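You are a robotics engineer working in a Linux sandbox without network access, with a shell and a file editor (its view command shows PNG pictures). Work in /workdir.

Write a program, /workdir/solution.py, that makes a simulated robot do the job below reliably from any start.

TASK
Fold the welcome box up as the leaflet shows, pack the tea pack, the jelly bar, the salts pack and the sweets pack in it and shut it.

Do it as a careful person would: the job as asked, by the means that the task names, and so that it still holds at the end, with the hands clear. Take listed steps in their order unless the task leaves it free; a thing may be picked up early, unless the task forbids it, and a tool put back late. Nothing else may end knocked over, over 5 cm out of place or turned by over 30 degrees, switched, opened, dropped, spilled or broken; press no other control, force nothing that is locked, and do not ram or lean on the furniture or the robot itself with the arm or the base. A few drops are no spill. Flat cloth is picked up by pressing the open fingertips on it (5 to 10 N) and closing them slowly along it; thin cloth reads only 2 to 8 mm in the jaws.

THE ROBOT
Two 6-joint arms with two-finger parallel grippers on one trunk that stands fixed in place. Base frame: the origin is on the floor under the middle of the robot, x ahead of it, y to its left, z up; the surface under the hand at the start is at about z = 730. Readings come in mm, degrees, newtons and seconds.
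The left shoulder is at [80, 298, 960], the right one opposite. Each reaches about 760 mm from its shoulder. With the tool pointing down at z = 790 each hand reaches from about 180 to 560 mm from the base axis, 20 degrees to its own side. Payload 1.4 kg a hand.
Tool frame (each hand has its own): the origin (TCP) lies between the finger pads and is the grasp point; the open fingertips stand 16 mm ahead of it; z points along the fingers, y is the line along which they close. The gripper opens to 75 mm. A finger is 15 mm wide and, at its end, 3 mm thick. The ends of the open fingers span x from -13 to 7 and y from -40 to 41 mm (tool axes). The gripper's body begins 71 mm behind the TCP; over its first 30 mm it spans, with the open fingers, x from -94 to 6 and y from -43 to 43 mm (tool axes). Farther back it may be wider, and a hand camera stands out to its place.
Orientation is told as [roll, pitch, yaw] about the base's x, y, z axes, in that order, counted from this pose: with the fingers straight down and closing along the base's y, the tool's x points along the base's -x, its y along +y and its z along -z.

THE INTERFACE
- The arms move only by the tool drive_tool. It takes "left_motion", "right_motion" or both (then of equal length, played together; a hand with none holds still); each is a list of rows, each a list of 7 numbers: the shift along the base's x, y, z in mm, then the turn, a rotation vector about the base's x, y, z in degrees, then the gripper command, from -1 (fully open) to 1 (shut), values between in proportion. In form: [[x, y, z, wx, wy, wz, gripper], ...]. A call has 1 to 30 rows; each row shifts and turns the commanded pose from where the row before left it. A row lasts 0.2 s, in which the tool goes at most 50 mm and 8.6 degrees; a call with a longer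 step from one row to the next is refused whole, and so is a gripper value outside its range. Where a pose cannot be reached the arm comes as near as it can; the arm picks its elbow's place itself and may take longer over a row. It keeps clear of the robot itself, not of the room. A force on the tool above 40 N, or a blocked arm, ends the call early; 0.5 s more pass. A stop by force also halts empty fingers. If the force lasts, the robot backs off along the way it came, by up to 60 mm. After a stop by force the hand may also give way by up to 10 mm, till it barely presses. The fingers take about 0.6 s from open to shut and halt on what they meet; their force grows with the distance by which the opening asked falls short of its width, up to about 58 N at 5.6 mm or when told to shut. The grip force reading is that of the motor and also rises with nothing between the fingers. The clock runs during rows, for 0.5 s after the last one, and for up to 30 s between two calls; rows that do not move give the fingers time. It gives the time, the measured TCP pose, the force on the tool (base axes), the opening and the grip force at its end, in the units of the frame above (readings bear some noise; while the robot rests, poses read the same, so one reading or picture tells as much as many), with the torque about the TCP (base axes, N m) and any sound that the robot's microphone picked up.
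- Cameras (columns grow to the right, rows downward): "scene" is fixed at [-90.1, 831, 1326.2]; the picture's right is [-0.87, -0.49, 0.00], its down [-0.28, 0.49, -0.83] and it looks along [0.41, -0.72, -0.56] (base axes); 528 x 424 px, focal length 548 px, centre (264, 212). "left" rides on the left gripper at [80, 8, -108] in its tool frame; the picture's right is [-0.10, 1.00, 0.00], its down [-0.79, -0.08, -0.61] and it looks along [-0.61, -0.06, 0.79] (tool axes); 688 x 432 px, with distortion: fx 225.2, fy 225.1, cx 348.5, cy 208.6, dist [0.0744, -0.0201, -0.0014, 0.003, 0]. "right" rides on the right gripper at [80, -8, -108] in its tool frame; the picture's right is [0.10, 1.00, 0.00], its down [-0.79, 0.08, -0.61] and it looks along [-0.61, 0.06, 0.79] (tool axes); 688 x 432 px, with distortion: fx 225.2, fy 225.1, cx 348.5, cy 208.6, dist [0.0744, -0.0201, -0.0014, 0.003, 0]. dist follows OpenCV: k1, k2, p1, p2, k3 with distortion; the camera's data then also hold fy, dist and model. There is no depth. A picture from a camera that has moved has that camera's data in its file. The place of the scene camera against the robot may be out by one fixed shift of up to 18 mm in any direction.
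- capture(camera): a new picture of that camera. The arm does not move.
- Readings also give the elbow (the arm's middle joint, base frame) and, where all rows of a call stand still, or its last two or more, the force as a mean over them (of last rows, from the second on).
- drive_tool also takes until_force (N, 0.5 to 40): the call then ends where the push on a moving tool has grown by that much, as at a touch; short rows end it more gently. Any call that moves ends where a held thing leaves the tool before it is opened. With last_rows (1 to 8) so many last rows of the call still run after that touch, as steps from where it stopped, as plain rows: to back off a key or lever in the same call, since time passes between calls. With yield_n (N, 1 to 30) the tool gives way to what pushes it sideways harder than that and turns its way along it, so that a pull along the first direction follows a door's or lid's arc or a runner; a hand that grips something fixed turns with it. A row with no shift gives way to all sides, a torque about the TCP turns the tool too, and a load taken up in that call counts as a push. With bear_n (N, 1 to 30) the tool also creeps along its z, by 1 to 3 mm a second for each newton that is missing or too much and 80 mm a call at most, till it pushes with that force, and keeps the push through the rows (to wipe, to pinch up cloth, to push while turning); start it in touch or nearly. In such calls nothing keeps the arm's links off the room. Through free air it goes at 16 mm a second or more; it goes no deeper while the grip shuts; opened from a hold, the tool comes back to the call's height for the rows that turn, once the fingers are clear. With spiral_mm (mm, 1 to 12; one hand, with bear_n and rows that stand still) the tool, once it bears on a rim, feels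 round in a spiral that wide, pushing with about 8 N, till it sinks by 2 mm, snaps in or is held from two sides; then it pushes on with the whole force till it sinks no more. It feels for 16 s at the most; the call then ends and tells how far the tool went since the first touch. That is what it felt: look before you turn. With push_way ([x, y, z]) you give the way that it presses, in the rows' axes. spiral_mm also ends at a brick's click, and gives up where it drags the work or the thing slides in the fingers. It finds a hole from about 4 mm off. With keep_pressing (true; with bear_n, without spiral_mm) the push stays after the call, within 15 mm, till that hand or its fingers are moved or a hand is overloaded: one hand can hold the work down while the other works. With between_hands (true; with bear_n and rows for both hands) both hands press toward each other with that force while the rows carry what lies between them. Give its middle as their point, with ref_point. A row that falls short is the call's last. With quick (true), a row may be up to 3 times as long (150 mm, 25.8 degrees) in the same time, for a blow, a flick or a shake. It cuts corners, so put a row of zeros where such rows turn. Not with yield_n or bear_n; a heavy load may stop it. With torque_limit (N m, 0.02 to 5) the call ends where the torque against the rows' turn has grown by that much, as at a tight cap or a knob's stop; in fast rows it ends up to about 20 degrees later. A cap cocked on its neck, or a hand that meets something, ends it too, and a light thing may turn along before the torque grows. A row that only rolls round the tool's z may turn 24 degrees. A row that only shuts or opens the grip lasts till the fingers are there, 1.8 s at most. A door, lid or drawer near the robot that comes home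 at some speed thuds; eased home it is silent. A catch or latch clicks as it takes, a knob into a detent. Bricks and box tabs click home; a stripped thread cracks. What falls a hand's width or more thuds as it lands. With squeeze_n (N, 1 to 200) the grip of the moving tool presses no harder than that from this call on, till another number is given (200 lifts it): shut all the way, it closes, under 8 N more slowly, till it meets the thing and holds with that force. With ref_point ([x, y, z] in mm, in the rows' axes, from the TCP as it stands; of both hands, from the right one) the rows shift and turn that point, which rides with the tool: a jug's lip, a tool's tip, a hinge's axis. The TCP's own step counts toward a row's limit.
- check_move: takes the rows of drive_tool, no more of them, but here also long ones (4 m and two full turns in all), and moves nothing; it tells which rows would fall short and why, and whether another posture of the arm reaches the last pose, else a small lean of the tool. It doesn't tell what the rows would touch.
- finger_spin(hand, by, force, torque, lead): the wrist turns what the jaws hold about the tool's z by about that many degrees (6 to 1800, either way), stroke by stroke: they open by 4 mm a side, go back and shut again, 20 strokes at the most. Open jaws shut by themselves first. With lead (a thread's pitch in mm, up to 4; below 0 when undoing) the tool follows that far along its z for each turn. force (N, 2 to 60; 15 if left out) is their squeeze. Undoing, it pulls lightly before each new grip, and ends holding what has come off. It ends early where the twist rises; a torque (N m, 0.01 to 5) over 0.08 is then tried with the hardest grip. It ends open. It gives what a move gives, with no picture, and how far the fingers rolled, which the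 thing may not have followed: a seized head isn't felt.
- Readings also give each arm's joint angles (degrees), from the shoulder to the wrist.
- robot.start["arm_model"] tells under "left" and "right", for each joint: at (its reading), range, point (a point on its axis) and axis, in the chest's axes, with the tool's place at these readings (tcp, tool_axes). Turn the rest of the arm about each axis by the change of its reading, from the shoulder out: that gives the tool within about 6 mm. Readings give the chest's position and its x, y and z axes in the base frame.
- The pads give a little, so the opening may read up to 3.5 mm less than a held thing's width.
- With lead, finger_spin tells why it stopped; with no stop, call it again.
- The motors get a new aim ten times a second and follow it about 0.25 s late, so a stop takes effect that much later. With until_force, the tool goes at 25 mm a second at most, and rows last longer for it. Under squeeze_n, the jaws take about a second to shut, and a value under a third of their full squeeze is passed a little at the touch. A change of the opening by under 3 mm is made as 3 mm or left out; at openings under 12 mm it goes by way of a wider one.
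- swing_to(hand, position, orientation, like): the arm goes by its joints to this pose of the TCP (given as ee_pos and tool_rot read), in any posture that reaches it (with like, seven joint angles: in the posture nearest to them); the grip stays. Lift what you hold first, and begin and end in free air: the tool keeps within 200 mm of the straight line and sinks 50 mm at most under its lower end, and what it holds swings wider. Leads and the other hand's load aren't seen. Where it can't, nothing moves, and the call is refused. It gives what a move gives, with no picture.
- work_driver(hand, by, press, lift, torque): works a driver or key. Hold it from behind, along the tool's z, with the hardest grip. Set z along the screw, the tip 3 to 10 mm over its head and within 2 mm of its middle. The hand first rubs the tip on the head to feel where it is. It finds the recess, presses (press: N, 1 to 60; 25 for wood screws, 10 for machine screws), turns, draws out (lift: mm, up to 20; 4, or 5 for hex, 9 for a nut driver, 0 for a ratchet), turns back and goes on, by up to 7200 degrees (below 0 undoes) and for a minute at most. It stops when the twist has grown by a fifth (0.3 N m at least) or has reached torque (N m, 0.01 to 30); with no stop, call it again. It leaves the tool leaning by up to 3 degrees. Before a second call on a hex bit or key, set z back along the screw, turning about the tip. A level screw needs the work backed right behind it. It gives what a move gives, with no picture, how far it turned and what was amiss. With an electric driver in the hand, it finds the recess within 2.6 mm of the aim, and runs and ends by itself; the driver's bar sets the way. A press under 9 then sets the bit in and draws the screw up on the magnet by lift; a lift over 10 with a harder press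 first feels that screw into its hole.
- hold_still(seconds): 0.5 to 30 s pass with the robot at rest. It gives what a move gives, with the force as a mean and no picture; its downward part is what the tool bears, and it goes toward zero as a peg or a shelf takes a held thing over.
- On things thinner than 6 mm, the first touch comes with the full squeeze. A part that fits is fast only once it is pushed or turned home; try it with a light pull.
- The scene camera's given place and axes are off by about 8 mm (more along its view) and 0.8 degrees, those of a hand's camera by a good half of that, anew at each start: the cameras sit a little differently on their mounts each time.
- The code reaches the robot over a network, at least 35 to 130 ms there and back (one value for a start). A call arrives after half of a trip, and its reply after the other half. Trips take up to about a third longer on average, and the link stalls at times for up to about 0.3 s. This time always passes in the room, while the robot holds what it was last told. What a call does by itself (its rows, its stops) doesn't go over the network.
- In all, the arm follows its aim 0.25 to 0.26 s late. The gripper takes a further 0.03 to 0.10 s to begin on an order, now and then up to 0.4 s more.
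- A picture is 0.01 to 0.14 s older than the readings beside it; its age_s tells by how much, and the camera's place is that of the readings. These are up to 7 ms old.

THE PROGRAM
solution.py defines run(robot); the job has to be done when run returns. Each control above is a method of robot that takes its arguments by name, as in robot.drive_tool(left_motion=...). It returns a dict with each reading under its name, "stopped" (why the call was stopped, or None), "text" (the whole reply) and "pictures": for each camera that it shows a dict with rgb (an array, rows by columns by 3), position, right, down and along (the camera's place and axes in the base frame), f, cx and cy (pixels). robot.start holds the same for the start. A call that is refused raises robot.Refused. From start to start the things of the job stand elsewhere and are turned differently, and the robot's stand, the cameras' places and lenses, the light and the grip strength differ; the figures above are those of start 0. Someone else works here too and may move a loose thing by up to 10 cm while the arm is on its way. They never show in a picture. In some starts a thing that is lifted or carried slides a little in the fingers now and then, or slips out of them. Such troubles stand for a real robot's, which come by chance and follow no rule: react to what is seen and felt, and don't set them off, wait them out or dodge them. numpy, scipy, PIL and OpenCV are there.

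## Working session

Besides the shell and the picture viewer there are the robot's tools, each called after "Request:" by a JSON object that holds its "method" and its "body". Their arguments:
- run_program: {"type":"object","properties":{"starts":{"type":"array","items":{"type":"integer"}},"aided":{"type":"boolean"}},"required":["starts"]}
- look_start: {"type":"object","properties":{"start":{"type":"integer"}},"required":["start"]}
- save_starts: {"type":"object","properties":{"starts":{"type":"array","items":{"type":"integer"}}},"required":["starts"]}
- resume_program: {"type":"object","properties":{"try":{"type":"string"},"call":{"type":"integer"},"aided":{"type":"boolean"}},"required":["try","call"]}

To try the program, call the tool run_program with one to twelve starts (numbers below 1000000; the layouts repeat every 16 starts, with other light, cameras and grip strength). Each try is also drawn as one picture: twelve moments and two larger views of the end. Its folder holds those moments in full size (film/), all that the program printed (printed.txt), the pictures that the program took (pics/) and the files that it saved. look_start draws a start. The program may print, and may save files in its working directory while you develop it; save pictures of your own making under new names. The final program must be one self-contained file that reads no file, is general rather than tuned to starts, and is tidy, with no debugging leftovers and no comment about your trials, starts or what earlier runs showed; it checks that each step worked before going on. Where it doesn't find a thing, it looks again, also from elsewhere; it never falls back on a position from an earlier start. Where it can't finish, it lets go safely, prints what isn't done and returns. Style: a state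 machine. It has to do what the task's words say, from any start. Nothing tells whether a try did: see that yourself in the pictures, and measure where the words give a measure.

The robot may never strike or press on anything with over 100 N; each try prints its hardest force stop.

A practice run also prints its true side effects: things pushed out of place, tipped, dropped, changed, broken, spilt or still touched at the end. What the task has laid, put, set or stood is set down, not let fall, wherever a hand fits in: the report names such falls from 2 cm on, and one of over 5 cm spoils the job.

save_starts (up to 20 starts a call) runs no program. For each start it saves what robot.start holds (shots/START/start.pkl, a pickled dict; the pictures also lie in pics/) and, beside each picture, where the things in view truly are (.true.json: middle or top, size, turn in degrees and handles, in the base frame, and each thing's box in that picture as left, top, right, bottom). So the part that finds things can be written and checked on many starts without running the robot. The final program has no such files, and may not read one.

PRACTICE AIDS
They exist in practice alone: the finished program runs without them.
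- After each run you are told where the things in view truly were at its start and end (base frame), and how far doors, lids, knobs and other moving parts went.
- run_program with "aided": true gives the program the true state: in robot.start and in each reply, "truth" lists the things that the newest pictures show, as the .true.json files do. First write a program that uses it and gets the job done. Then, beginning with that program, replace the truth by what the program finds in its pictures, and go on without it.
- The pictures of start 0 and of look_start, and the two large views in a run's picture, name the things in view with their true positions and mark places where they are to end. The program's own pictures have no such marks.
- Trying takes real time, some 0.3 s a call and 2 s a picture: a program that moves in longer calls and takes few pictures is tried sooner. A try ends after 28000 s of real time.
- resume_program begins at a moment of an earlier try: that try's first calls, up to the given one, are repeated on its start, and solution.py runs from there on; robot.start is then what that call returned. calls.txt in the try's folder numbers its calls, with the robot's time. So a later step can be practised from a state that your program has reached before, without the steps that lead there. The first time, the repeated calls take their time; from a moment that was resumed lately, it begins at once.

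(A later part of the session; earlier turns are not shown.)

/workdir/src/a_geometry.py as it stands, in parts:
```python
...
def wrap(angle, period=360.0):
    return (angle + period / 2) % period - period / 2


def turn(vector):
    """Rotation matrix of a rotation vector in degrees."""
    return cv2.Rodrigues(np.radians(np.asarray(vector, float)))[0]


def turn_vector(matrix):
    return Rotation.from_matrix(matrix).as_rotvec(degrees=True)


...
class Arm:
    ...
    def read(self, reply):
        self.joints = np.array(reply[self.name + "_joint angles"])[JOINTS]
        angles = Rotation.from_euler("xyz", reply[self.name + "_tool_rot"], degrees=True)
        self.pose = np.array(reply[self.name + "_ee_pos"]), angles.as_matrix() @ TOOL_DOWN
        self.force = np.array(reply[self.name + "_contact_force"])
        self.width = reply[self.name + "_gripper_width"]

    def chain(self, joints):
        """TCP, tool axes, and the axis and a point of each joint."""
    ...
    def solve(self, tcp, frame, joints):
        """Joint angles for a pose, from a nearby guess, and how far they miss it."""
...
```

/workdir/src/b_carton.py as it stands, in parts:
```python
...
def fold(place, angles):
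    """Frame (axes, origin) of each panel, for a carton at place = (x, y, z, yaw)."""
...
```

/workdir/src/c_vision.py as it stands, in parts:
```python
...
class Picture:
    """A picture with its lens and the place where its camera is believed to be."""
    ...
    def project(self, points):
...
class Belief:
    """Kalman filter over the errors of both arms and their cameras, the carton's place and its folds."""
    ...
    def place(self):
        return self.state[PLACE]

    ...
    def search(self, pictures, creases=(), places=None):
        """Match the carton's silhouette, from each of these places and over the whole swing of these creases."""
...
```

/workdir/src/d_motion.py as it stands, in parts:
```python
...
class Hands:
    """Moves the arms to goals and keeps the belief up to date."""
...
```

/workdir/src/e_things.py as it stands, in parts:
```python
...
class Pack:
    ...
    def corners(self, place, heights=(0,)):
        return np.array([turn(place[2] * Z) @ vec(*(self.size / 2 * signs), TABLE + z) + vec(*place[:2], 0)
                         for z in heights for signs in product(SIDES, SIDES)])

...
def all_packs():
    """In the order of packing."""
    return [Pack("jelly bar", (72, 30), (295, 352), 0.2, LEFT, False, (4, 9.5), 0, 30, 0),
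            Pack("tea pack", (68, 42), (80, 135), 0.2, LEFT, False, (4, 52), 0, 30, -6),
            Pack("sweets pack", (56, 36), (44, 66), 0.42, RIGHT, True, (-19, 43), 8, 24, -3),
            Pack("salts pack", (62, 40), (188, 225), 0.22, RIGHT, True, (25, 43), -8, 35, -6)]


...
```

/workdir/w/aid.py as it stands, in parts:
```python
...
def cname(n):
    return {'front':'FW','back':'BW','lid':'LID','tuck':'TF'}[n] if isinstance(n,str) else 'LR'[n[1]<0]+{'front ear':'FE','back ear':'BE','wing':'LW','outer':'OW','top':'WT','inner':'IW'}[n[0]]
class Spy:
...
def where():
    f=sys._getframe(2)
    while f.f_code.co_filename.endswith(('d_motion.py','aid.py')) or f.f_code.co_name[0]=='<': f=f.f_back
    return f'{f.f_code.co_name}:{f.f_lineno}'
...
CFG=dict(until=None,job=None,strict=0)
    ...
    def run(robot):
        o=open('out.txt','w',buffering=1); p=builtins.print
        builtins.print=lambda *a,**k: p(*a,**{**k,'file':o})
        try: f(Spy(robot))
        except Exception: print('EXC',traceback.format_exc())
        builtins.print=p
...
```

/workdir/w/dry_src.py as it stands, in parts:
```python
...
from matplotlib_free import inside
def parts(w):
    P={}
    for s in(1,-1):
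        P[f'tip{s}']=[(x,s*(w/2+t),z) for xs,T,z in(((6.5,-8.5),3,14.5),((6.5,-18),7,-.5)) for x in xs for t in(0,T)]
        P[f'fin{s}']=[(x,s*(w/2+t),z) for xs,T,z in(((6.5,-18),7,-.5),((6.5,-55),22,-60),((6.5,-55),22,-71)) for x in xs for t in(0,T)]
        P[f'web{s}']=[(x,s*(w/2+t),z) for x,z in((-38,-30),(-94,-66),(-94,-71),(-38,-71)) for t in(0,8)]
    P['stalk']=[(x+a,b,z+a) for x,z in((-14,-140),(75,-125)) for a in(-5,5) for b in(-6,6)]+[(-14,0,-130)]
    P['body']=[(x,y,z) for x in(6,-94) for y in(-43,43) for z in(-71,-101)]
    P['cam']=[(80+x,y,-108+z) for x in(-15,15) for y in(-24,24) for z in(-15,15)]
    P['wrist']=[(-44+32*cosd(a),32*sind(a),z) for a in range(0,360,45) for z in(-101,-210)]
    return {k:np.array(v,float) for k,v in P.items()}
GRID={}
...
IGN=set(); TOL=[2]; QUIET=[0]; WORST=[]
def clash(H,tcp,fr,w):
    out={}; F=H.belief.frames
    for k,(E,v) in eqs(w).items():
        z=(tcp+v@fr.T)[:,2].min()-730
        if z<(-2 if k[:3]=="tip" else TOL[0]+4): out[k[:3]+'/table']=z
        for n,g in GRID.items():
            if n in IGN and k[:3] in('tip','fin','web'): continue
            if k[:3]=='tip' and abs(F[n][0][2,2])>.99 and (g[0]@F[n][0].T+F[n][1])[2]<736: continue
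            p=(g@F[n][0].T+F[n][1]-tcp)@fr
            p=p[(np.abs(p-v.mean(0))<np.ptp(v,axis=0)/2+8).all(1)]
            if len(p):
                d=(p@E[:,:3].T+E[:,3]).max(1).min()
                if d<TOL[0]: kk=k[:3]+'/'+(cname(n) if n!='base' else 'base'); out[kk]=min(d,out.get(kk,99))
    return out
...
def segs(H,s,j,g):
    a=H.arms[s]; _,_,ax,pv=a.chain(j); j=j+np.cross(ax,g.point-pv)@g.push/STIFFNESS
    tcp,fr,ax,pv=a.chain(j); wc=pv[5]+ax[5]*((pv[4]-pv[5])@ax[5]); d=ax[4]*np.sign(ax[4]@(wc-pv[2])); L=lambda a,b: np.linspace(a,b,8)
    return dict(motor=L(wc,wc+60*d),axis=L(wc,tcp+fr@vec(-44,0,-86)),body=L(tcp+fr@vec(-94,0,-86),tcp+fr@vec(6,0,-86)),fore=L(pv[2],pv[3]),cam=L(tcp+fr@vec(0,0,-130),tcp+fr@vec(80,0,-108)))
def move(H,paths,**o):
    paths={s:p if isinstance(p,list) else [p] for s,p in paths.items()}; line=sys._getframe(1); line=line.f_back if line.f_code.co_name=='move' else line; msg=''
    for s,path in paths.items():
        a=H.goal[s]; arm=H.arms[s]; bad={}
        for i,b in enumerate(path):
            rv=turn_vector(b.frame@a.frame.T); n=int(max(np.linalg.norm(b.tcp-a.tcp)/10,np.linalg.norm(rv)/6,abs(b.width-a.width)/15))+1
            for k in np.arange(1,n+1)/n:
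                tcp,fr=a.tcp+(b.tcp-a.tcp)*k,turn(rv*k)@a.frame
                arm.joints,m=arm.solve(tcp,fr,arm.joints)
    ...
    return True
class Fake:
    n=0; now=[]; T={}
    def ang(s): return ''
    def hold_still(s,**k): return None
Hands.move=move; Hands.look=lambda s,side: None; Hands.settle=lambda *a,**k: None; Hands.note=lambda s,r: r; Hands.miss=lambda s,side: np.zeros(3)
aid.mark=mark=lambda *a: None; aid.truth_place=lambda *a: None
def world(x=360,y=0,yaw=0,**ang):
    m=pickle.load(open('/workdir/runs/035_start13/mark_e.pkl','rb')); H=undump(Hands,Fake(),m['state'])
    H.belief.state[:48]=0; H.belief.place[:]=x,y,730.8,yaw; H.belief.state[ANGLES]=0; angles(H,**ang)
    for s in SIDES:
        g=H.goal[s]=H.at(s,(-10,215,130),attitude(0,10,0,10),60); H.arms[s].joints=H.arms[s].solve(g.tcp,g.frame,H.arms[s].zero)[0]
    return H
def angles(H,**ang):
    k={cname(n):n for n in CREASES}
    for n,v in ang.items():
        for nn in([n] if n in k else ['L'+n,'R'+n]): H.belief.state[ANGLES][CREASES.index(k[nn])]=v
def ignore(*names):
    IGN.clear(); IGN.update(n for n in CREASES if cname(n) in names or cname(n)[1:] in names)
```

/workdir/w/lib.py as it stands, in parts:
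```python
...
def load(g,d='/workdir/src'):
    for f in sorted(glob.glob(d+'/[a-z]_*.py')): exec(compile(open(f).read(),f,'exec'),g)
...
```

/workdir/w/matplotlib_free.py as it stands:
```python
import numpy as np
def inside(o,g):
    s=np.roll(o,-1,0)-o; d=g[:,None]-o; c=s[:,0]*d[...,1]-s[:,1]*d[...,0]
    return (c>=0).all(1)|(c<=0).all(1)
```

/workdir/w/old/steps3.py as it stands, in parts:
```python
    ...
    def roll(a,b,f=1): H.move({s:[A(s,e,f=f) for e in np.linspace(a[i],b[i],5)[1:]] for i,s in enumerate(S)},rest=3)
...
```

Request:
{"method": "run_program", "body": {"starts": [0,1,7,8,10,13], "aided": true}}

```text
start 0: the program ran to its end; ended at 2 s after 3 calls; force stops 0; side effects: none; picture: runs/073_start0/film.png
truly, at the start (base frame, mm): welcome box middle [411.0, 125.0, 731.0], turned -92.0 degrees; tea pack middle [513.0, 364.0, 738.0], turned 137.0 degrees; welcome box inside top [415.0, 125.0, 732.0], turned -92.0 degrees; jelly bar middle [364.0, 502.0, 738.0], turned -44.0 degrees; salts pack middle [617.0, -112.0, 738.0], turned -129.0 degrees; sweets pack middle [275.0, -58.0, 738.0], turned 57.0 degrees; welcome box right front ear middle [323.0, 13.0, 731.0], turned to -0.0 degrees (shut 90.0, open 0.0); welcome box right wall top middle [405.0, -28.0, 731.0], turned to 0.0 degrees (shut 90.0, open 0.0); welcome box right outer wall middle [406.0, 3.0, 731.0], turned to 0.0 degrees (shut 90.0, open 0.0); welcome box right inner wall middle [403.0, -58.0, 731.0], turned to 0.0 degrees (shut 90.0, open 0.0); welcome box front wall middle [327.0, 128.0, 731.0], turned to 0.0 degrees (shut 90.0, open 0.0); welcome box left front ear middle [333.0, 244.0, 731.0], turned to -0.0 degrees (shut 90.0, open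 0.0); welcome box left wall top middle [417.0, 277.0, 731.0], turned to 0.0 degrees (shut 90.0, open 0.0); welcome box left outer wall middle [416.0, 247.0, 731.0], turned to -0.0 degrees (shut 90.0, open 0.0); welcome box left inner wall middle [419.0, 308.0, 731.0], turned to 0.0 degrees (shut 90.0, open 0.0); welcome box right back ear middle [489.0, 6.0, 731.0], turned to 0.0 degrees (shut 90.0, open 0.0)
truly, at the end (base frame, mm): welcome box middle [411.0, 125.0, 731.0], turned -92.0 degrees; tea pack middle [513.0, 364.0, 738.0], turned 137.0 degrees; welcome box inside top [415.0, 125.0, 732.0], turned -92.0 degrees; jelly bar middle [364.0, 502.0, 738.0], turned -44.0 degrees; salts pack middle [617.0, -112.0, 738.0], turned -129.0 degrees; sweets pack middle [275.0, -58.0, 738.0], turned 57.0 degrees; welcome box left outer wall middle [416.0, 247.0, 731.0], turned to -0.0 degrees (shut 90.0, open 0.0); welcome box front wall middle [327.0, 128.0, 731.0], turned to 0.0 degrees (shut 90.0, open 0.0); welcome box back wall middle [496.0, 121.0, 731.0], turned to -0.0 degrees (shut 90.0, open 0.0); welcome box left front ear middle [333.0, 244.0, 731.0], turned to -0.0 degrees (shut 90.0, open 0.0); welcome box left wall top middle [417.0, 277.0, 731.0], turned to 0.0 degrees (shut 90.0, open 0.0); welcome box left back ear middle [499.0, 237.0, 731.0], turned to 0.0 degrees (shut 90.0, open 0.0); welcome box right inner wall middle [403.0, -58.0, 731.0], turned to 0.0 degrees (shut 90.0, open 0.0); welcome box left inner wall middle [419.0, 308.0, 731.0], turned to 0.0 degrees (shut 90.0, open 0.0); welcome box right wall top middle [405.0, -28.0, 731.0], turned to 0.0 degrees (shut 90.0, open 0.0); welcome box right outer wall middle [406.0, 3.0, 731.0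], turned to 0.0 degrees (shut 90.0, open 0.0)
truly, parts that move: welcome box right front ear turns from 90 (shut) to 0 (open) degrees: -0 at the start, -0 to -0 on the way, -0 at the end; welcome box right wall top turns from 90 (shut) to 0 (open) degrees: 0 at the start, 0 to 0 on the way, 0 at the end; welcome box right outer wall turns from 90 (shut) to 0 (open) degrees: 0 at the start, 0 to 0 on the way, 0 at the end; welcome box right inner wall turns from 90 (shut) to 0 (open) degrees: 0 at the start, 0 to 0 on the way, 0 at the end; welcome box front wall turns from 90 (shut) to 0 (open) degrees: 0 at the start, 0 to 0 on the way, 0 at the end; welcome box left front ear turns from 90 (shut) to 0 (open) degrees: -0 at the start, -0 to -0 on the way, -0 at the end; welcome box left wall top turns from 90 (shut) to 0 (open) degrees: 0 at the start, 0 to 0 on the way, 0 at the end; welcome box left outer wall turns from 90 (shut) to 0 (open) degrees: -0 at the start, -0 to -0 on the way, -0 at the end

start 1: the program ran to its end; ended at 2 s after 3 calls; force stops 0; side effects: none; picture: runs/073_start1/film.png
truly, at the start (base frame, mm): welcome box middle [313.0, 71.0, 731.0], turned -112.0 degrees; tea pack middle [283.0, 348.0, 738.0], turned 120.0 degrees; welcome box inside top [317.0, 70.0, 732.0], turned -112.0 degrees; jelly bar middle [399.0, 442.0, 738.0], turned -157.0 degrees; salts pack middle [315.0, -234.0, 738.0], turned -178.0 degrees; sweets pack middle [516.0, -223.0, 738.0], turned 165.0 degrees; welcome box right wall top middle [257.0, -71.0, 731.0], turned to 0.0 degrees (shut 90.0, open 0.0); welcome box right inner wall middle [246.0, -99.0, 731.0], turned to 0.0 degrees (shut 90.0, open 0.0); welcome box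 right outer wall middle [269.0, -42.0, 731.0], turned to -0.0 degrees (shut 90.0, open 0.0); welcome box left front ear middle [278.0, 209.0, 731.0], turned to -0.0 degrees (shut 90.0, open 0.0); welcome box right back ear middle [348.0, -67.0, 731.0], turned to 0.0 degrees (shut 90.0, open 0.0); welcome box left outer wall middle [358.0, 185.0, 731.0], turned to -0.0 degrees (shut 90.0, open 0.0); welcome box front wall middle [235.0, 102.0, 731.0], turned to 0.0 degrees (shut 90.0, open 0.0); welcome box right front ear middle [194.0, -6.0, 731.0], turned to -0.0 degrees (shut 90.0, open 0.0); welcome box left wall top middle [369.0, 213.0, 731.0], turned to 0.0 degrees (shut 90.0, open 0.0); welcome box left inner wall middle [380.0, 241.0, 731.0], turned to 0.0 degrees (shut 90.0, open 0.0)
truly, at the end (base frame, mm): welcome box middle [313.0, 71.0, 731.0], turned -112.0 degrees; tea pack middle [283.0, 348.0, 738.0], turned 120.0 degrees; welcome box inside top [317.0, 70.0, 732.0], turned -112.0 degrees; jelly bar middle [399.0, 442.0, 738.0], turned -157.0 degrees; salts pack middle [315.0, -234.0, 738.0], turned -178.0 degrees; sweets pack middle [516.0, -223.0, 738.0], turned 165.0 degrees; welcome box left back ear middle [433.0, 148.0, 731.0], turned to 0.0 degrees (shut 90.0, open 0.0); welcome box left outer wall middle [358.0, 185.0, 731.0], turned to -0.0 degrees (shut 90.0, open 0.0); welcome box left wall top middle [369.0, 213.0, 731.0], turned to 0.0 degrees (shut 90.0, open 0.0); welcome box left inner wall middle [380.0, 241.0, 731.0], turned to 0.0 degrees (shut 90.0, open 0.0); welcome box right lid wing middle [432.0, -90.0, 731.0], turned to 0.0 degrees (shut 90.0, open 0.0); welcome box left lid wing middle [510.0, 108.0, 731.0], turned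 to 0.0 degrees (shut 90.0, open 0.0); welcome box back wall middle [392.0, 40.0, 731.0], turned to -0.0 degrees (shut 90.0, open 0.0); welcome box right back ear middle [348.0, -67.0, 731.0], turned to 0.0 degrees (shut 90.0, open 0.0); welcome box left front ear middle [278.0, 209.0, 731.0], turned to -0.0 degrees (shut 90.0, open 0.0); welcome box lid middle [469.0, 9.0, 731.0], turned to -0.0 degrees (shut 90.0, open 0.0)
truly, parts that move: welcome box right wall top turns from 90 (shut) to 0 (open) degrees: 0 at the start, 0 to 0 on the way, 0 at the end; welcome box right inner wall turns from 90 (shut) to 0 (open) degrees: 0 at the start, 0 to 0 on the way, 0 at the end; welcome box right outer wall turns from 90 (shut) to 0 (open) degrees: -0 at the start, -0 to -0 on the way, -0 at the end; welcome box left front ear turns from 90 (shut) to 0 (open) degrees: -0 at the start, -0 to -0 on the way, -0 at the end; welcome box right back ear turns from 90 (shut) to 0 (open) degrees: 0 at the start, 0 to 0 on the way, 0 at the end; welcome box left outer wall turns from 90 (shut) to 0 (open) degrees: -0 at the start, -0 to -0 on the way, -0 at the end; welcome box front wall turns from 90 (shut) to 0 (open) degrees: 0 at the start, 0 to 0 on the way, 0 at the end; welcome box right front ear turns from 90 (shut) to 0 (open) degrees: -0 at the start, -0 to -0 on the way, -0 at the end

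start 7: the program ran to its end; ended at 2 s after 3 calls; force stops 0; side effects: none; picture: runs/073_start7/film.png
truly, at the start (base frame, mm): welcome box middle [502.0, 32.0, 731.0], turned 141.0 degrees; tea pack middle [462.0, 402.0, 738.0], turned 25.0 degrees; welcome box inside top [500.0, 29.0, 732.0], turned 141.0 degrees; jelly bar middle [400.0, 323.0, 738.0], turned -5.0 degrees; salts pack middle [472.0, -335.0, 738.0], turned 140.0 degrees; sweets pack middle [268.0, -239.0, 738.0], turned 69.0 degrees; welcome box right inner wall middle [359.0, 146.0, 731.0], turned to 0.0 degrees (shut 90.0, open 0.0); welcome box right lid wing middle [314.0, -34.0, 731.0], turned to 0.0 degrees (shut 90.0, open 0.0); welcome box right wall top middle [383.0, 127.0, 731.0], turned to 0.0 degrees (shut 90.0, open 0.0); welcome box tuck flap middle [348.0, -162.0, 731.0], turned to -0.0 degrees (shut 90.0, open 0.0); welcome box lid middle [398.0, -99.0, 731.0], turned to -0.0 degrees (shut 90.0, open 0.0); welcome box right outer wall middle [407.0, 108.0, 731.0], turned to -0.0 degrees (shut 90.0, open 0.0); welcome box right front ear middle [464.0, 169.0, 731.0], turned to -0.0 degrees (shut 90.0, open 0.0); welcome box right back ear middle [360.0, 39.0, 731.0], turned to 0.0 degrees (shut 90.0, open 0.0); welcome box back wall middle [450.0, -34.0, 731.0], turned to -0.0 degrees (shut 90.0, open 0.0); welcome box left lid wing middle [480.0, -167.0, 731.0], turned to 0.0 degrees (shut 90.0, open 0.0)
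truly, at the end (base frame, mm): welcome box middle [502.0, 32.0, 731.0], turned 141.0 degrees; tea pack middle [462.0, 402.0, 738.0], turned 25.0 degrees; welcome box inside top [500.0, 29.0, 732.0], turned 141.0 degrees; jelly bar middle [400.0, 323.0, 738.0], turned -5.0 degrees; salts pack middle [472.0, -335.0, 738.0], turned 140.0 degrees; sweets pack middle [268.0, -239.0, 738.0], turned 69.0 degrees; welcome box right wall top middle [383.0, 127.0, 731.0], turned to 0.0 degrees (shut 90.0, open 0.0); welcome box tuck flap middle [348.0, -162.0, 731.0], turned to -0.0 degrees (shut 90.0, open 0.0); welcome box right inner wall middle [359.0, 146.0, 731.0], turned to 0.0 degrees (shut 90.0, open 0.0); welcome box right front ear middle [464.0, 169.0, 731.0], turned to -0.0 degrees (shut 90.0, open 0.0); welcome box lid middle [398.0, -99.0, 731.0], turned to -0.0 degrees (shut 90.0, open 0.0); welcome box right outer wall middle [407.0, 108.0, 731.0], turned to -0.0 degrees (shut 90.0, open 0.0); welcome box left lid wing middle [480.0, -167.0, 731.0], turned to 0.0 degrees (shut 90.0, open 0.0); welcome box back wall middle [450.0, -34.0, 731.0], turned to -0.0 degrees (shut 90.0, open 0.0); welcome box right back ear middle [360.0, 39.0, 731.0], turned to 0.0 degrees (shut 90.0, open 0.0); welcome box left back ear middle [541.0, -105.0, 731.0], turned to 0.0 degrees (shut 90.0, open 0.0)
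truly, parts that move: welcome box right inner wall turns from 90 (shut) to 0 (open) degrees: 0 at the start, 0 to 0 on the way, 0 at the end; welcome box right lid wing turns from 90 (shut) to 0 (open) degrees: 0 at the start, 0 to 0 on the way, 0 at the end; welcome box right wall top turns from 90 (shut) to 0 (open) degrees: 0 at the start, 0 to 0 on the way, 0 at the end; welcome box tuck flap turns from 90 (shut) to 0 (open) degrees: -0 at the start, -0 to -0 on the way, -0 at the end; welcome box lid turns from 90 (shut) to 0 (open) degrees: -0 at the start, -0 to -0 on the way, -0 at the end; welcome box right outer wall turns from 90 (shut) to 0 (open) degrees: -0 at the start, -0 to -0 on the way, -0 at the end; welcome box right front ear turns from 90 (shut) to 0 (open) degrees: -0 at the start, -0 to -0 on the way, -0 at the end; welcome box right back ear turns from 90 (shut) to 0 (open) degrees: 0 at the start, 0 to 0 on the way, 0 at the end

start 8: the program ran to its end; ended at 2 s after 3 calls; force stops 0; side effects: none; picture: runs/073_start8/film.png
truly, at the start (base frame, mm): welcome box middle [455.0, 49.0, 731.0], turned -90.0 degrees; tea pack middle [584.0, 331.0, 738.0], turned -26.0 degrees; welcome box inside top [459.0, 49.0, 732.0], turned -90.0 degrees; jelly bar middle [452.0, 388.0, 738.0], turned 179.0 degrees; salts pack middle [392.0, -210.0, 738.0], turned -132.0 degrees; sweets pack middle [604.0, -169.0, 738.0], turned -18.0 degrees; welcome box right front ear middle [372.0, -66.0, 731.0], turned to -0.0 degrees (shut 90.0, open 0.0); welcome box front wall middle [371.0, 50.0, 731.0], turned to 0.0 degrees (shut 90.0, open 0.0); welcome box right outer wall middle [455.0, -73.0, 731.0], turned to 0.0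 degrees (shut 90.0, open 0.0); welcome box right wall top middle [455.0, -103.0, 731.0], turned to 0.0 degrees (shut 90.0, open 0.0); welcome box left front ear middle [372.0, 165.0, 731.0], turned to -0.0 degrees (shut 90.0, open 0.0); welcome box right inner wall middle [455.0, -134.0, 731.0], turned to 0.0 degrees (shut 90.0, open 0.0); welcome box left wall top middle [455.0, 202.0, 731.0], turned to 0.0 degrees (shut 90.0, open 0.0); welcome box left outer wall middle [455.0, 171.0, 731.0], turned to -0.0 degrees (shut 90.0, open 0.0); welcome box left inner wall middle [455.0, 232.0, 731.0], turned to 0.0 degrees (shut 90.0, open 0.0); welcome box right back ear middle [538.0, -66.0, 731.0], turned to 0.0 degrees (shut 90.0, open 0.0)
truly, at the end (base frame, mm): welcome box middle [455.0, 49.0, 731.0], turned -90.0 degrees; tea pack middle [584.0, 331.0, 738.0], turned -26.0 degrees; welcome box inside top [459.0, 49.0, 732.0], turned -90.0 degrees; jelly bar middle [452.0, 388.0, 738.0], turned 179.0 degrees; salts pack middle [392.0, -210.0, 738.0], turned -132.0 degrees; sweets pack middle [604.0, -169.0, 738.0], turned -18.0 degrees; welcome box left front ear middle [372.0, 165.0, 731.0], turned to -0.0 degrees (shut 90.0, open 0.0); welcome box left outer wall middle [455.0, 171.0, 731.0], turned to -0.0 degrees (shut 90.0, open 0.0); welcome box left wall top middle [455.0, 202.0, 731.0], turned to 0.0 degrees (shut 90.0, open 0.0); welcome box right inner wall middle [455.0, -134.0, 731.0], turned to 0.0 degrees (shut 90.0, open 0.0); welcome box left inner wall middle [455.0, 232.0, 731.0], turned to 0.0 degrees (shut 90.0, open 0.0); welcome box right wall top middle [455.0, -103.0, 731.0], turned to 0.0 degrees (shut 90.0, open 0.0); welcome box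 right outer wall middle [455.0, -73.0, 731.0], turned to 0.0 degrees (shut 90.0, open 0.0); welcome box right front ear middle [372.0, -66.0, 731.0], turned to -0.0 degrees (shut 90.0, open 0.0); welcome box front wall middle [371.0, 50.0, 731.0], turned to 0.0 degrees (shut 90.0, open 0.0); welcome box left back ear middle [538.0, 165.0, 731.0], turned to 0.0 degrees (shut 90.0, open 0.0)
truly, parts that move: welcome box right front ear turns from 90 (shut) to 0 (open) degrees: -0 at the start, -0 to -0 on the way, -0 at the end; welcome box front wall turns from 90 (shut) to 0 (open) degrees: 0 at the start, 0 to 0 on the way, 0 at the end; welcome box right outer wall turns from 90 (shut) to 0 (open) degrees: 0 at the start, 0 to 0 on the way, 0 at the end; welcome box right wall top turns from 90 (shut) to 0 (open) degrees: 0 at the start, 0 to 0 on the way, 0 at the end; welcome box left front ear turns from 90 (shut) to 0 (open) degrees: -0 at the start, -0 to -0 on the way, -0 at the end; welcome box right inner wall turns from 90 (shut) to 0 (open) degrees: 0 at the start, 0 to 0 on the way, 0 at the end; welcome box left wall top turns from 90 (shut) to 0 (open) degrees: 0 at the start, 0 to 0 on the way, 0 at the end; welcome box left outer wall turns from 90 (shut) to 0 (open) degrees: -0 at the start, -0 to -0 on the way, -0 at the end

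start 10: the program ran to its end; ended at 2 s after 3 calls; force stops 0; side effects: none; picture: runs/073_start10/film.png
truly, at the start (base frame, mm): welcome box middle [368.0, 86.0, 731.0], turned -69.0 degrees; tea pack middle [548.0, 254.0, 740.0], turned 82.0 degrees; welcome box inside top [372.0, 87.0, 732.0], turned -69.0 degrees; jelly bar middle [429.0, 415.0, 738.0], turned -15.0 degrees; salts pack middle [515.0, -172.0, 738.0], turned -79.0 degrees; sweets pack middle [362.0, -226.0, 738.0], turned 6.0 degrees; welcome box right front ear middle [332.0, -52.0, 731.0], turned to -0.0 degrees (shut 90.0, open 0.0); welcome box left wall top middle [313.0, 228.0, 731.0], turned to -0.0 degrees (shut 90.0, open 0.0); welcome box left inner wall middle [303.0, 257.0, 731.0], turned to -0.0 degrees (shut 90.0, open 0.0); welcome box left outer wall middle [324.0, 200.0, 731.0], turned to 0.0 degrees (shut 90.0, open 0.0); welcome box front wall middle [290.0, 56.0, 731.0], turned to 0.0 degrees (shut 90.0, open 0.0); welcome box left back ear middle [404.0, 223.0, 731.0], turned to 0.0 degrees (shut 90.0, open 0.0); welcome box left front ear middle [249.0, 164.0, 731.0], turned to -0.0 degrees (shut 90.0, open 0.0); welcome box right outer wall middle [412.0, -28.0, 731.0], turned to -0.0 degrees (shut 90.0, open 0.0); welcome box right wall top middle [423.0, -57.0, 731.0], turned to -0.0 degrees (shut 90.0, open 0.0); welcome box right inner wall middle [434.0, -85.0, 731.0], turned to -0.0 degrees (shut 90.0, open 0.0)
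truly, at the end (base frame, mm): welcome box middle [368.0, 86.0, 731.0], turned -69.0 degrees; tea pack middle [548.0, 254.0, 740.0], turned 82.0 degrees; welcome box inside top [372.0, 87.0, 732.0], turned -69.0 degrees; jelly bar middle [429.0, 415.0, 738.0], turned -15.0 degrees; salts pack middle [515.0, -172.0, 738.0], turned -79.0 degrees; sweets pack middle [362.0, -226.0, 738.0], turned 6.0 degrees; welcome box left back ear middle [404.0, 223.0, 731.0], turned to 0.0 degrees (shut 90.0, open 0.0); welcome box back wall middle [447.0, 116.0, 731.0], turned to -0.0 degrees (shut 90.0, open 0.0); welcome box right inner wall middle [434.0, -85.0, 731.0], turned to -0.0 degrees (shut 90.0, open 0.0); welcome box left outer wall middle [324.0, 200.0, 731.0], turned to 0.0 degrees (shut 90.0, open 0.0); welcome box left wall top middle [313.0, 228.0, 731.0], turned to -0.0 degrees (shut 90.0, open 0.0); welcome box right wall top middle [423.0, -57.0, 731.0], turned to -0.0 degrees (shut 90.0, open 0.0); welcome box left lid wing middle [488.0, 246.0, 731.0], turned to 0.0 degrees (shut 90.0, open 0.0); welcome box lid middle [525.0, 146.0, 731.0], turned to -0.0 degrees (shut 90.0, open 0.0); welcome box left inner wall middle [303.0, 257.0, 731.0], turned to -0.0 degrees (shut 90.0, open 0.0); welcome box right front ear middle [332.0, -52.0, 731.0], turned to -0.0 degrees (shut 90.0, open 0.0)
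truly, parts that move: welcome box right front ear turns from 90 (shut) to 0 (open) degrees: -0 at the start, -0 to -0 on the way, -0 at the end; welcome box left wall top turns from 90 (shut) to 0 (open) degrees: -0 at the start, -0 to -0 on the way, -0 at the end; welcome box left inner wall turns from 90 (shut) to 0 (open) degrees: -0 at the start, -0 to -0 on the way, -0 at the end; welcome box left outer wall turns from 90 (shut) to 0 (open) degrees: 0 at the start, 0 to 0 on the way, 0 at the end; welcome box front wall turns from 90 (shut) to 0 (open) degrees: 0 at the start, 0 to 0 on the way, 0 at the end; welcome box left back ear turns from 90 (shut) to 0 (open) degrees: 0 at the start, 0 to 0 on the way, 0 at the end; welcome box left front ear turns from 90 (shut) to 0 (open) degrees: -0 at the start, -0 to -0 on the way, -0 at the end; welcome box right outer wall turns from 90 (shut) to 0 (open) degrees: -0 at the start, -0 to -0 on the way, -0 at the end

start 13: the program ran to its end; ended at 2 s after 3 calls; force stops 0; side effects: none; picture: runs/073_start13/film.png
truly, at the start (base frame, mm): welcome box middle [361.0, -5.0, 731.0], turned -91.0 degrees; tea pack middle [442.0, 287.0, 738.0], turned -10.0 degrees; welcome box inside top [365.0, -6.0, 732.0], turned -91.0 degrees; jelly bar middle [342.0, 247.0, 738.0], turned -78.0 degrees; salts pack middle [350.0, -344.0, 738.0], turned 119.0 degrees; sweets pack middle [513.0, -325.0, 738.0], turned 50.0 degrees; welcome box right wall top middle [358.0, -158.0, 731.0], turned to 0.0 degrees (shut 90.0, open 0.0); welcome box right outer wall middle [359.0, -127.0, 731.0], turned to -0.0 degrees (shut 90.0, open 0.0); welcome box right inner wall middle [358.0, -189.0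, 731.0], turned to 0.0 degrees (shut 90.0, open 0.0); welcome box right back ear middle [442.0, -122.0, 731.0], turned to 0.0 degrees (shut 90.0, open 0.0); welcome box right front ear middle [276.0, -120.0, 731.0], turned to -0.0 degrees (shut 90.0, open 0.0); welcome box left front ear middle [280.0, 111.0, 731.0], turned to -0.0 degrees (shut 90.0, open 0.0); welcome box left outer wall middle [363.0, 116.0, 731.0], turned to -0.0 degrees (shut 90.0, open 0.0); welcome box left wall top middle [363.0, 147.0, 731.0], turned to 0.0 degrees (shut 90.0, open 0.0); welcome box left inner wall middle [364.0, 178.0, 731.0], turned to 0.0 degrees (shut 90.0, open 0.0); welcome box back wall middle [445.0, -7.0, 731.0], turned to -0.0 degrees (shut 90.0, open 0.0)
truly, at the end (base frame, mm): welcome box middle [361.0, -5.0, 731.0], turned -91.0 degrees; tea pack middle [442.0, 287.0, 738.0], turned -10.0 degrees; welcome box inside top [365.0, -6.0, 732.0], turned -91.0 degrees; jelly bar middle [342.0, 247.0, 738.0], turned -78.0 degrees; salts pack middle [350.0, -344.0, 738.0], turned 119.0 degrees; sweets pack middle [513.0, -325.0, 738.0], turned 50.0 degrees; welcome box left inner wall middle [364.0, 178.0, 731.0], turned to 0.0 degrees (shut 90.0, open 0.0); welcome box right wall top middle [358.0, -158.0, 731.0], turned to 0.0 degrees (shut 90.0, open 0.0); welcome box right inner wall middle [358.0, -189.0, 731.0], turned to 0.0 degrees (shut 90.0, open 0.0); welcome box left wall top middle [363.0, 147.0, 731.0], turned to 0.0 degrees (shut 90.0, open 0.0); welcome box right back ear middle [442.0, -122.0, 731.0], turned to 0.0 degrees (shut 90.0, open 0.0); welcome box right outer wall middle [359.0, -127.0, 731.0], turned to -0.0 degrees (shut 90.0, open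 0.0); welcome box left outer wall middle [363.0, 116.0, 731.0], turned to -0.0 degrees (shut 90.0, open 0.0); welcome box left back ear middle [446.0, 109.0, 731.0], turned to 0.0 degrees (shut 90.0, open 0.0); welcome box right lid wing middle [529.0, -115.0, 731.0], turned to 0.0 degrees (shut 90.0, open 0.0); welcome box right front ear middle [276.0, -120.0, 731.0], turned to -0.0 degrees (shut 90.0, open 0.0)
truly, parts that move: welcome box right wall top turns from 90 (shut) to 0 (open) degrees: 0 at the start, 0 to 0 on the way, 0 at the end; welcome box right outer wall turns from 90 (shut) to 0 (open) degrees: -0 at the start, -0 to -0 on the way, -0 at the end; welcome box right inner wall turns from 90 (shut) to 0 (open) degrees: 0 at the start, 0 to 0 on the way, 0 at the end; welcome box right back ear turns from 90 (shut) to 0 (open) degrees: 0 at the start, 0 to 0 on the way, 0 at the end; welcome box right front ear turns from 90 (shut) to 0 (open) degrees: -0 at the start, -0 to -0 on the way, -0 at the end; welcome box left front ear turns from 90 (shut) to 0 (open) degrees: -0 at the start, -0 to -0 on the way, -0 at the end; welcome box left outer wall turns from 90 (shut) to 0 (open) degrees: -0 at the start, -0 to -0 on the way, -0 at the end; welcome box left wall top turns from 90 (shut) to 0 (open) degrees: 0 at the start, 0 to 0 on the way, 0 at the end
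```

```bash
cd /workdir; tail -8 runs/073_start0/out.txt; python - <<'E'
s=open('/workdir/w/dry_src.py').read()
a=s.index('def parts'); b=s.index('def move(')
body=s[a:b].replace('F=H.belief.frames','F=H.F').replace("def clash(H,","def clash(H,")
open('/workdir/w/dry.py','w').write('''"""offline stand-in: kinematics, flat rendering, clearance"""
import sys; sys.path.insert(0,'/workdir/w')
import aid,json
from aid import *
from scipy.spatial import ConvexHull
from matplotlib_free import inside
'''+body+'''
class Fake:
    class Refused(Exception): pass
    def __init__(s,k):
        s.start=pickle.load(open(f'/workdir/shots/{k}/start.pkl','rb')); s.arms={h:Arm(h,s.start) for h in SIDES}
        T={t['name']:t for c in('left','right','scene') for t in (lambda T:T if isinstance(T,list) else T['things'])(json.load(open(f'/workdir/shots/{k}/pics/000_{c}.true.json')))}
        t=T['welcome box']; s.place=vec(*t['centre'][:2],730.8,wrap(t['yaw']+90)); s.ang=np.zeros(len(CREASES)); s.t=0; s.job=None; s.follow=False
        s.packs=all_packs(); s.held={}; s.cmd={h:s.arms[h].pose for h in SIDES}; s.w={h:75. for h in SIDES}; s.cam={}
        for p in s.packs: p.place=vec(*T[p.name]['centre'][:2],T[p.name]['yaw'])
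        for h in SIDES:
            P=Picture(s.start['pictures'][NAME[h]],h); tcp,fr=s.arms[h].pose; s.cam[h]=(fr.T@(P.eye-tcp),fr.T@P.axes)
    def reply(s,**k):
        r=dict(stopped=None,text='',time_s=s.t,**k)
        for h,a in s.arms.items():
            tcp,fr=a.chain(a.joints)[:2]; n=NAME[h]; j=np.zeros(7); j[JOINTS]=a.joints
            r.update({n+'_joint angles':j,n+'_ee_pos':tcp,n+'_tool_rot':Rotation.from_matrix(fr@TOOL_DOWN.T).as_euler('xyz',degrees=True),n+'_contact_force':(0,0,0),n+'_gripper_width':s.w[h]})
        return r
    def drive_tool(s,**k):
        for h in SIDES:
            a=s.arms[h]
            for row in k.get(NAME[h]+'_motion',[]):
                assert np.linalg.norm(row[:3])<=50 and np.linalg.norm(row[3:6])<=8.6 and abs(row[6])<=1,row
                s.cmd[h]=s.cmd[h][0]+row[:3],turn(row[3:6])@s.cmd[h][1]; a.joints=a.solve(*s.cmd[h],a.joints)[0]; w=(1-row[6])*37.5; tcp,fr=s.cmd[h]; y=np.degrees(np.arctan2(-fr[0,1],fr[1,1]))
                for p in s.packs:
                    if h not in s.held and w<25<s.w[h] and tcp[2]<750 and np.linalg.norm(tcp[:2]-p.place[:2])<22: s.held[h]=(p,p.size[int(abs(wrap(y-p.place[2],180))<45)],y-p.place[2])
                if h in s.held:
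                    p,sp,tw=s.held[h]; p.place=vec(*(tcp+fr@PAD)[:2],y-tw)
                    if w>sp: del s.held[h]
                    w=max(w,sp)
                s.w[h]=w
        s.t+=.5+.2*len(k.get('left_motion') or k['right_motion'])
        return s.reply(**({'heard':'click, click'} if where().startswith('press_home') and k.get('squeeze_n') is None else {}))
    def hold_still(s,seconds): s.t+=seconds; return s.reply()
    def check_move(s,**k): return dict(text='every row is in reach')
    def capture(s,camera):
        h=LEFT if camera=='left' else RIGHT; tcp,fr=s.arms[h].chain(s.arms[h].joints)[:2]; d=dict(s.start['pictures'][camera]); ax=fr@s.cam[h][1]
        d.update(position=tcp+fr@s.cam[h][0],right=ax[:,0],down=ax[:,1],along=ax[:,2]); P=Picture(d,h); im=np.full((432,688,3),(62,60,55),np.uint8)
        if s.follow: s.place[[0,1,3]]=s.job.belief.place[[0,1,3]]; s.ang=s.job.belief.state[ANGLES].copy(); s.follow=False
        polys=[(o@F[0].T+F[1],BROWN*(100+60*abs(F[0][:,2]@vec(.3,.2,.9)))) for o,F in zip(OUTLINES,fold(s.place,s.ang).values())]
        polys.sort(key=lambda p:-np.linalg.norm(p[0].mean(0)-P.eye)-1000*(p[0][:,2].max()<733))
        polys+=[(p.corners(p.place,(17,))[[0,1,3,2]],c) for p,c in zip(s.packs,((150,90,125),(110,175,90),(230,210,90),(90,150,200)))]
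        for o,c in polys:
            o=np.vstack([np.linspace(a,b,8) for a,b in zip(o,np.roll(o,-1,0))]); o=o[((o-P.eye)@P.axes)[:,2]>.35*np.linalg.norm(o-P.eye,axis=1)]
            if len(o)>2: cv2.fillPoly(im,[np.round(P.project(o)*8).astype(np.int32)],tuple(map(float,c)),cv2.LINE_AA,3)
        d['rgb']=im; return s.reply(pictures={camera:d})
def follow(f):
    def g(s,*a,**k): CFG['fake'].follow=True; return f(s,*a,**k)
    return g
Belief.expect0=Belief.expect
_move=Hands.move
def check(H,paths):
    msg=''; J={h:H.arms[h].joints for h in SIDES}; G=dict(H.goal); H.F=H.belief.frames; bad={}
    for i in range(max(map(len,paths.values()))):
      for s,path in paths.items():
        if i>=len(path): continue
        a,b,arm=G[s],path[i],H.arms[s]; rv=turn_vector(b.frame@a.frame.T); n=int(max(np.linalg.norm(b.tcp-a.tcp)/12,np.linalg.norm(rv)/8,abs(b.width-a.width)/20))+1
        for k in np.arange(1,n+1)/n:
            tcp,fr=a.tcp+(b.tcp-a.tcp)*k,turn(rv*k)@a.frame; J[s],m=arm.solve(tcp,fr,J[s])
            c=clash(H,tcp,fr,a.width+(b.width-a.width)*k)
            _,_,ax,pv=arm.chain(J[s]); wc=pv[5]+ax[5]*((pv[4]-pv[5])@ax[5]); d=ax[4]*np.sign(ax[4]@(wc-pv[2])); mo=wc+np.outer([20,45,62],d)
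            for pn in('lid','tuck',('wing',1),('wing',-1)):
                dd=cdist(GRID[pn]@H.F[pn][0].T+H.F[pn][1],mo).min()-36
                if dd<TOL[0]: c['motor/'+cname(pn)]=dd
            mg=np.minimum(J[s]-arm.limits[:,0],arm.limits[:,1]-J[s])
            if m>1: c['REACH%d'%mg.argmin()]=-m
            elif mg.min()<4: c['margin%d'%mg.argmin()]=mg.min()
            cam=tcp+fr@vec(80,0,-108)
            if cam[2]<860 and cam[0]<197: c['cam/trunk']=cam[0]-192
            if k==1 or len(paths)==1:
                o=paths[-s][min(i,len(paths[-s])-1)] if -s in paths else G[-s]
                A,B=segs(H,s,J[s],b),segs(H,-s,H.arms[-s].solve(o.tcp,o.frame,J[-s])[0] if -s in paths else H.arms[-s].solve(o.tcp,o.frame,J[-s])[0],o)
                for p,q in product(A,B):
                    d=cdist(A[p],B[q]).min()-(72 if 'motor' in(p,q) or 'fore' in(p,q) else 50 if 'cam' in(p,q) else 92)
                    if d<TOL[0]: c[f'ARM{p}/{q}']=d
            for kk,v in c.items():
                kk=NAME[s][0]+':'+kk
                if v<bad.get(kk,(1e9,))[0]: bad[kk]=(v,i+k)
        G[s]=b
    w=where2(); bad={k:v for k,v in bad.items() if not re.search(EXPECT.get(w.split(':')[0],'^$'),k)}
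    if bad and (w,str(sorted(bad))) not in SEEN: SEEN.add((w,str(sorted(bad)))); P0('   ',w,' '.join(f'{k}={v:.0f}@{i:.1f}' for k,(v,i) in bad.items())[:230])
def where2():
    f=sys._getframe(2)
    while f.f_code.co_filename.endswith(('d_motion.py','aid.py','dry.py')): f=f.f_back
    return f'{f.f_code.co_name}:{f.f_lineno}'
SEEN=set(); P0=print; T_='(tip|fin)-?1?/'
EXPECT=dict(pry_up=T_+'(tab|.[BF]E|.IW|.WT|.OW|BW|FW)',lift_by_ear=T_+'(tab|.[BF]E|BW|FW)',bend_over='/.[BF]E|/[BF]W|/LID|/TF|/.LW',tip_up_front='/.FE|/FW',pinch_ear=T_+'.[BF]E',fold_ear=T_+'.[BF]E',raise_side='/.(OW|WT|IW)|tip/tab',roll_side='/.(OW|WT|IW)|'+T_+'.[BF]E',press_home='/.(OW|WT|IW|BE|FE)',stand_front=T_+'(FW|tab)',stand_back='/BW|/LID|/.LW|/TF|'+T_+'.BE',release_pinch=T_+'.(OW|WT|IW|BE|FE)',clamp_side_wall=T_+'.(OW|WT|IW|BE|FE)',roll_wings=T_+'.LW',flatten_wings=T_+'.LW',shut_lid='/(TF|LID|.LW)')
def move(H,paths,*a,**o):
    if CFG.get('clash'): check(H,{s:p if isinstance(p,list) else [p] for s,p in paths.items()})
    f=CFG['fake']; f.follow|=CFG.get('seen',False); return _move(H,paths,*a,**o)
Hands.move=move
def review(s,*a,**k):
    ok=aid.review(s,*a,**k); CFG['seen']=True; return ok
Hands.review=review
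def dry(k,clash=1,until=None,show='^[^ =]',setup=None):
    os.makedirs('/tmp/dry',exist_ok=True); os.chdir('/tmp/dry'); f=Fake(k); CFG.update(fake=f,clash=clash,until=until,seen=False); f.job=Job(Spy(f)); CFG['job']=f.job
    builtins.print=lambda *a,**k: P0(*a) if re.search(show,' '.join(map(str,a))) else None
    if setup: setup(f.job,f)
    f.job.run(); builtins.print=P0; return f
if __name__=='__main__':
    TOL[0]=3
    for k in sys.argv[3:]: P0('== start',k); dry(int(k),int(sys.argv[1]),sys.argv[2])
''')
E
time python w/dry.py 0 DONE 13 2>&1 | tail -30
```

```text
    found = self.hands.review(pictures, (), ANY_PLACE, needed=0.5)
  File "/workdir/w/aid.py", line 65, in review
    ok=_review(s,pictures,creases,places,needed); b=s.belief; A={}
  File "/workdir/src/d_motion.py", line 202, in review
    for picture in pictures * found:
                   ~~~~~~~~~^~~~~~~
TypeError: can't multiply sequence by non-int of type 'numpy.bool'

== start 13
Traceback (most recent call last):

TypeError: can't multiply sequence by non-int of type 'numpy.bool'

real	0m2.416s
user	0m3.164s
sys	0m0.071s
```

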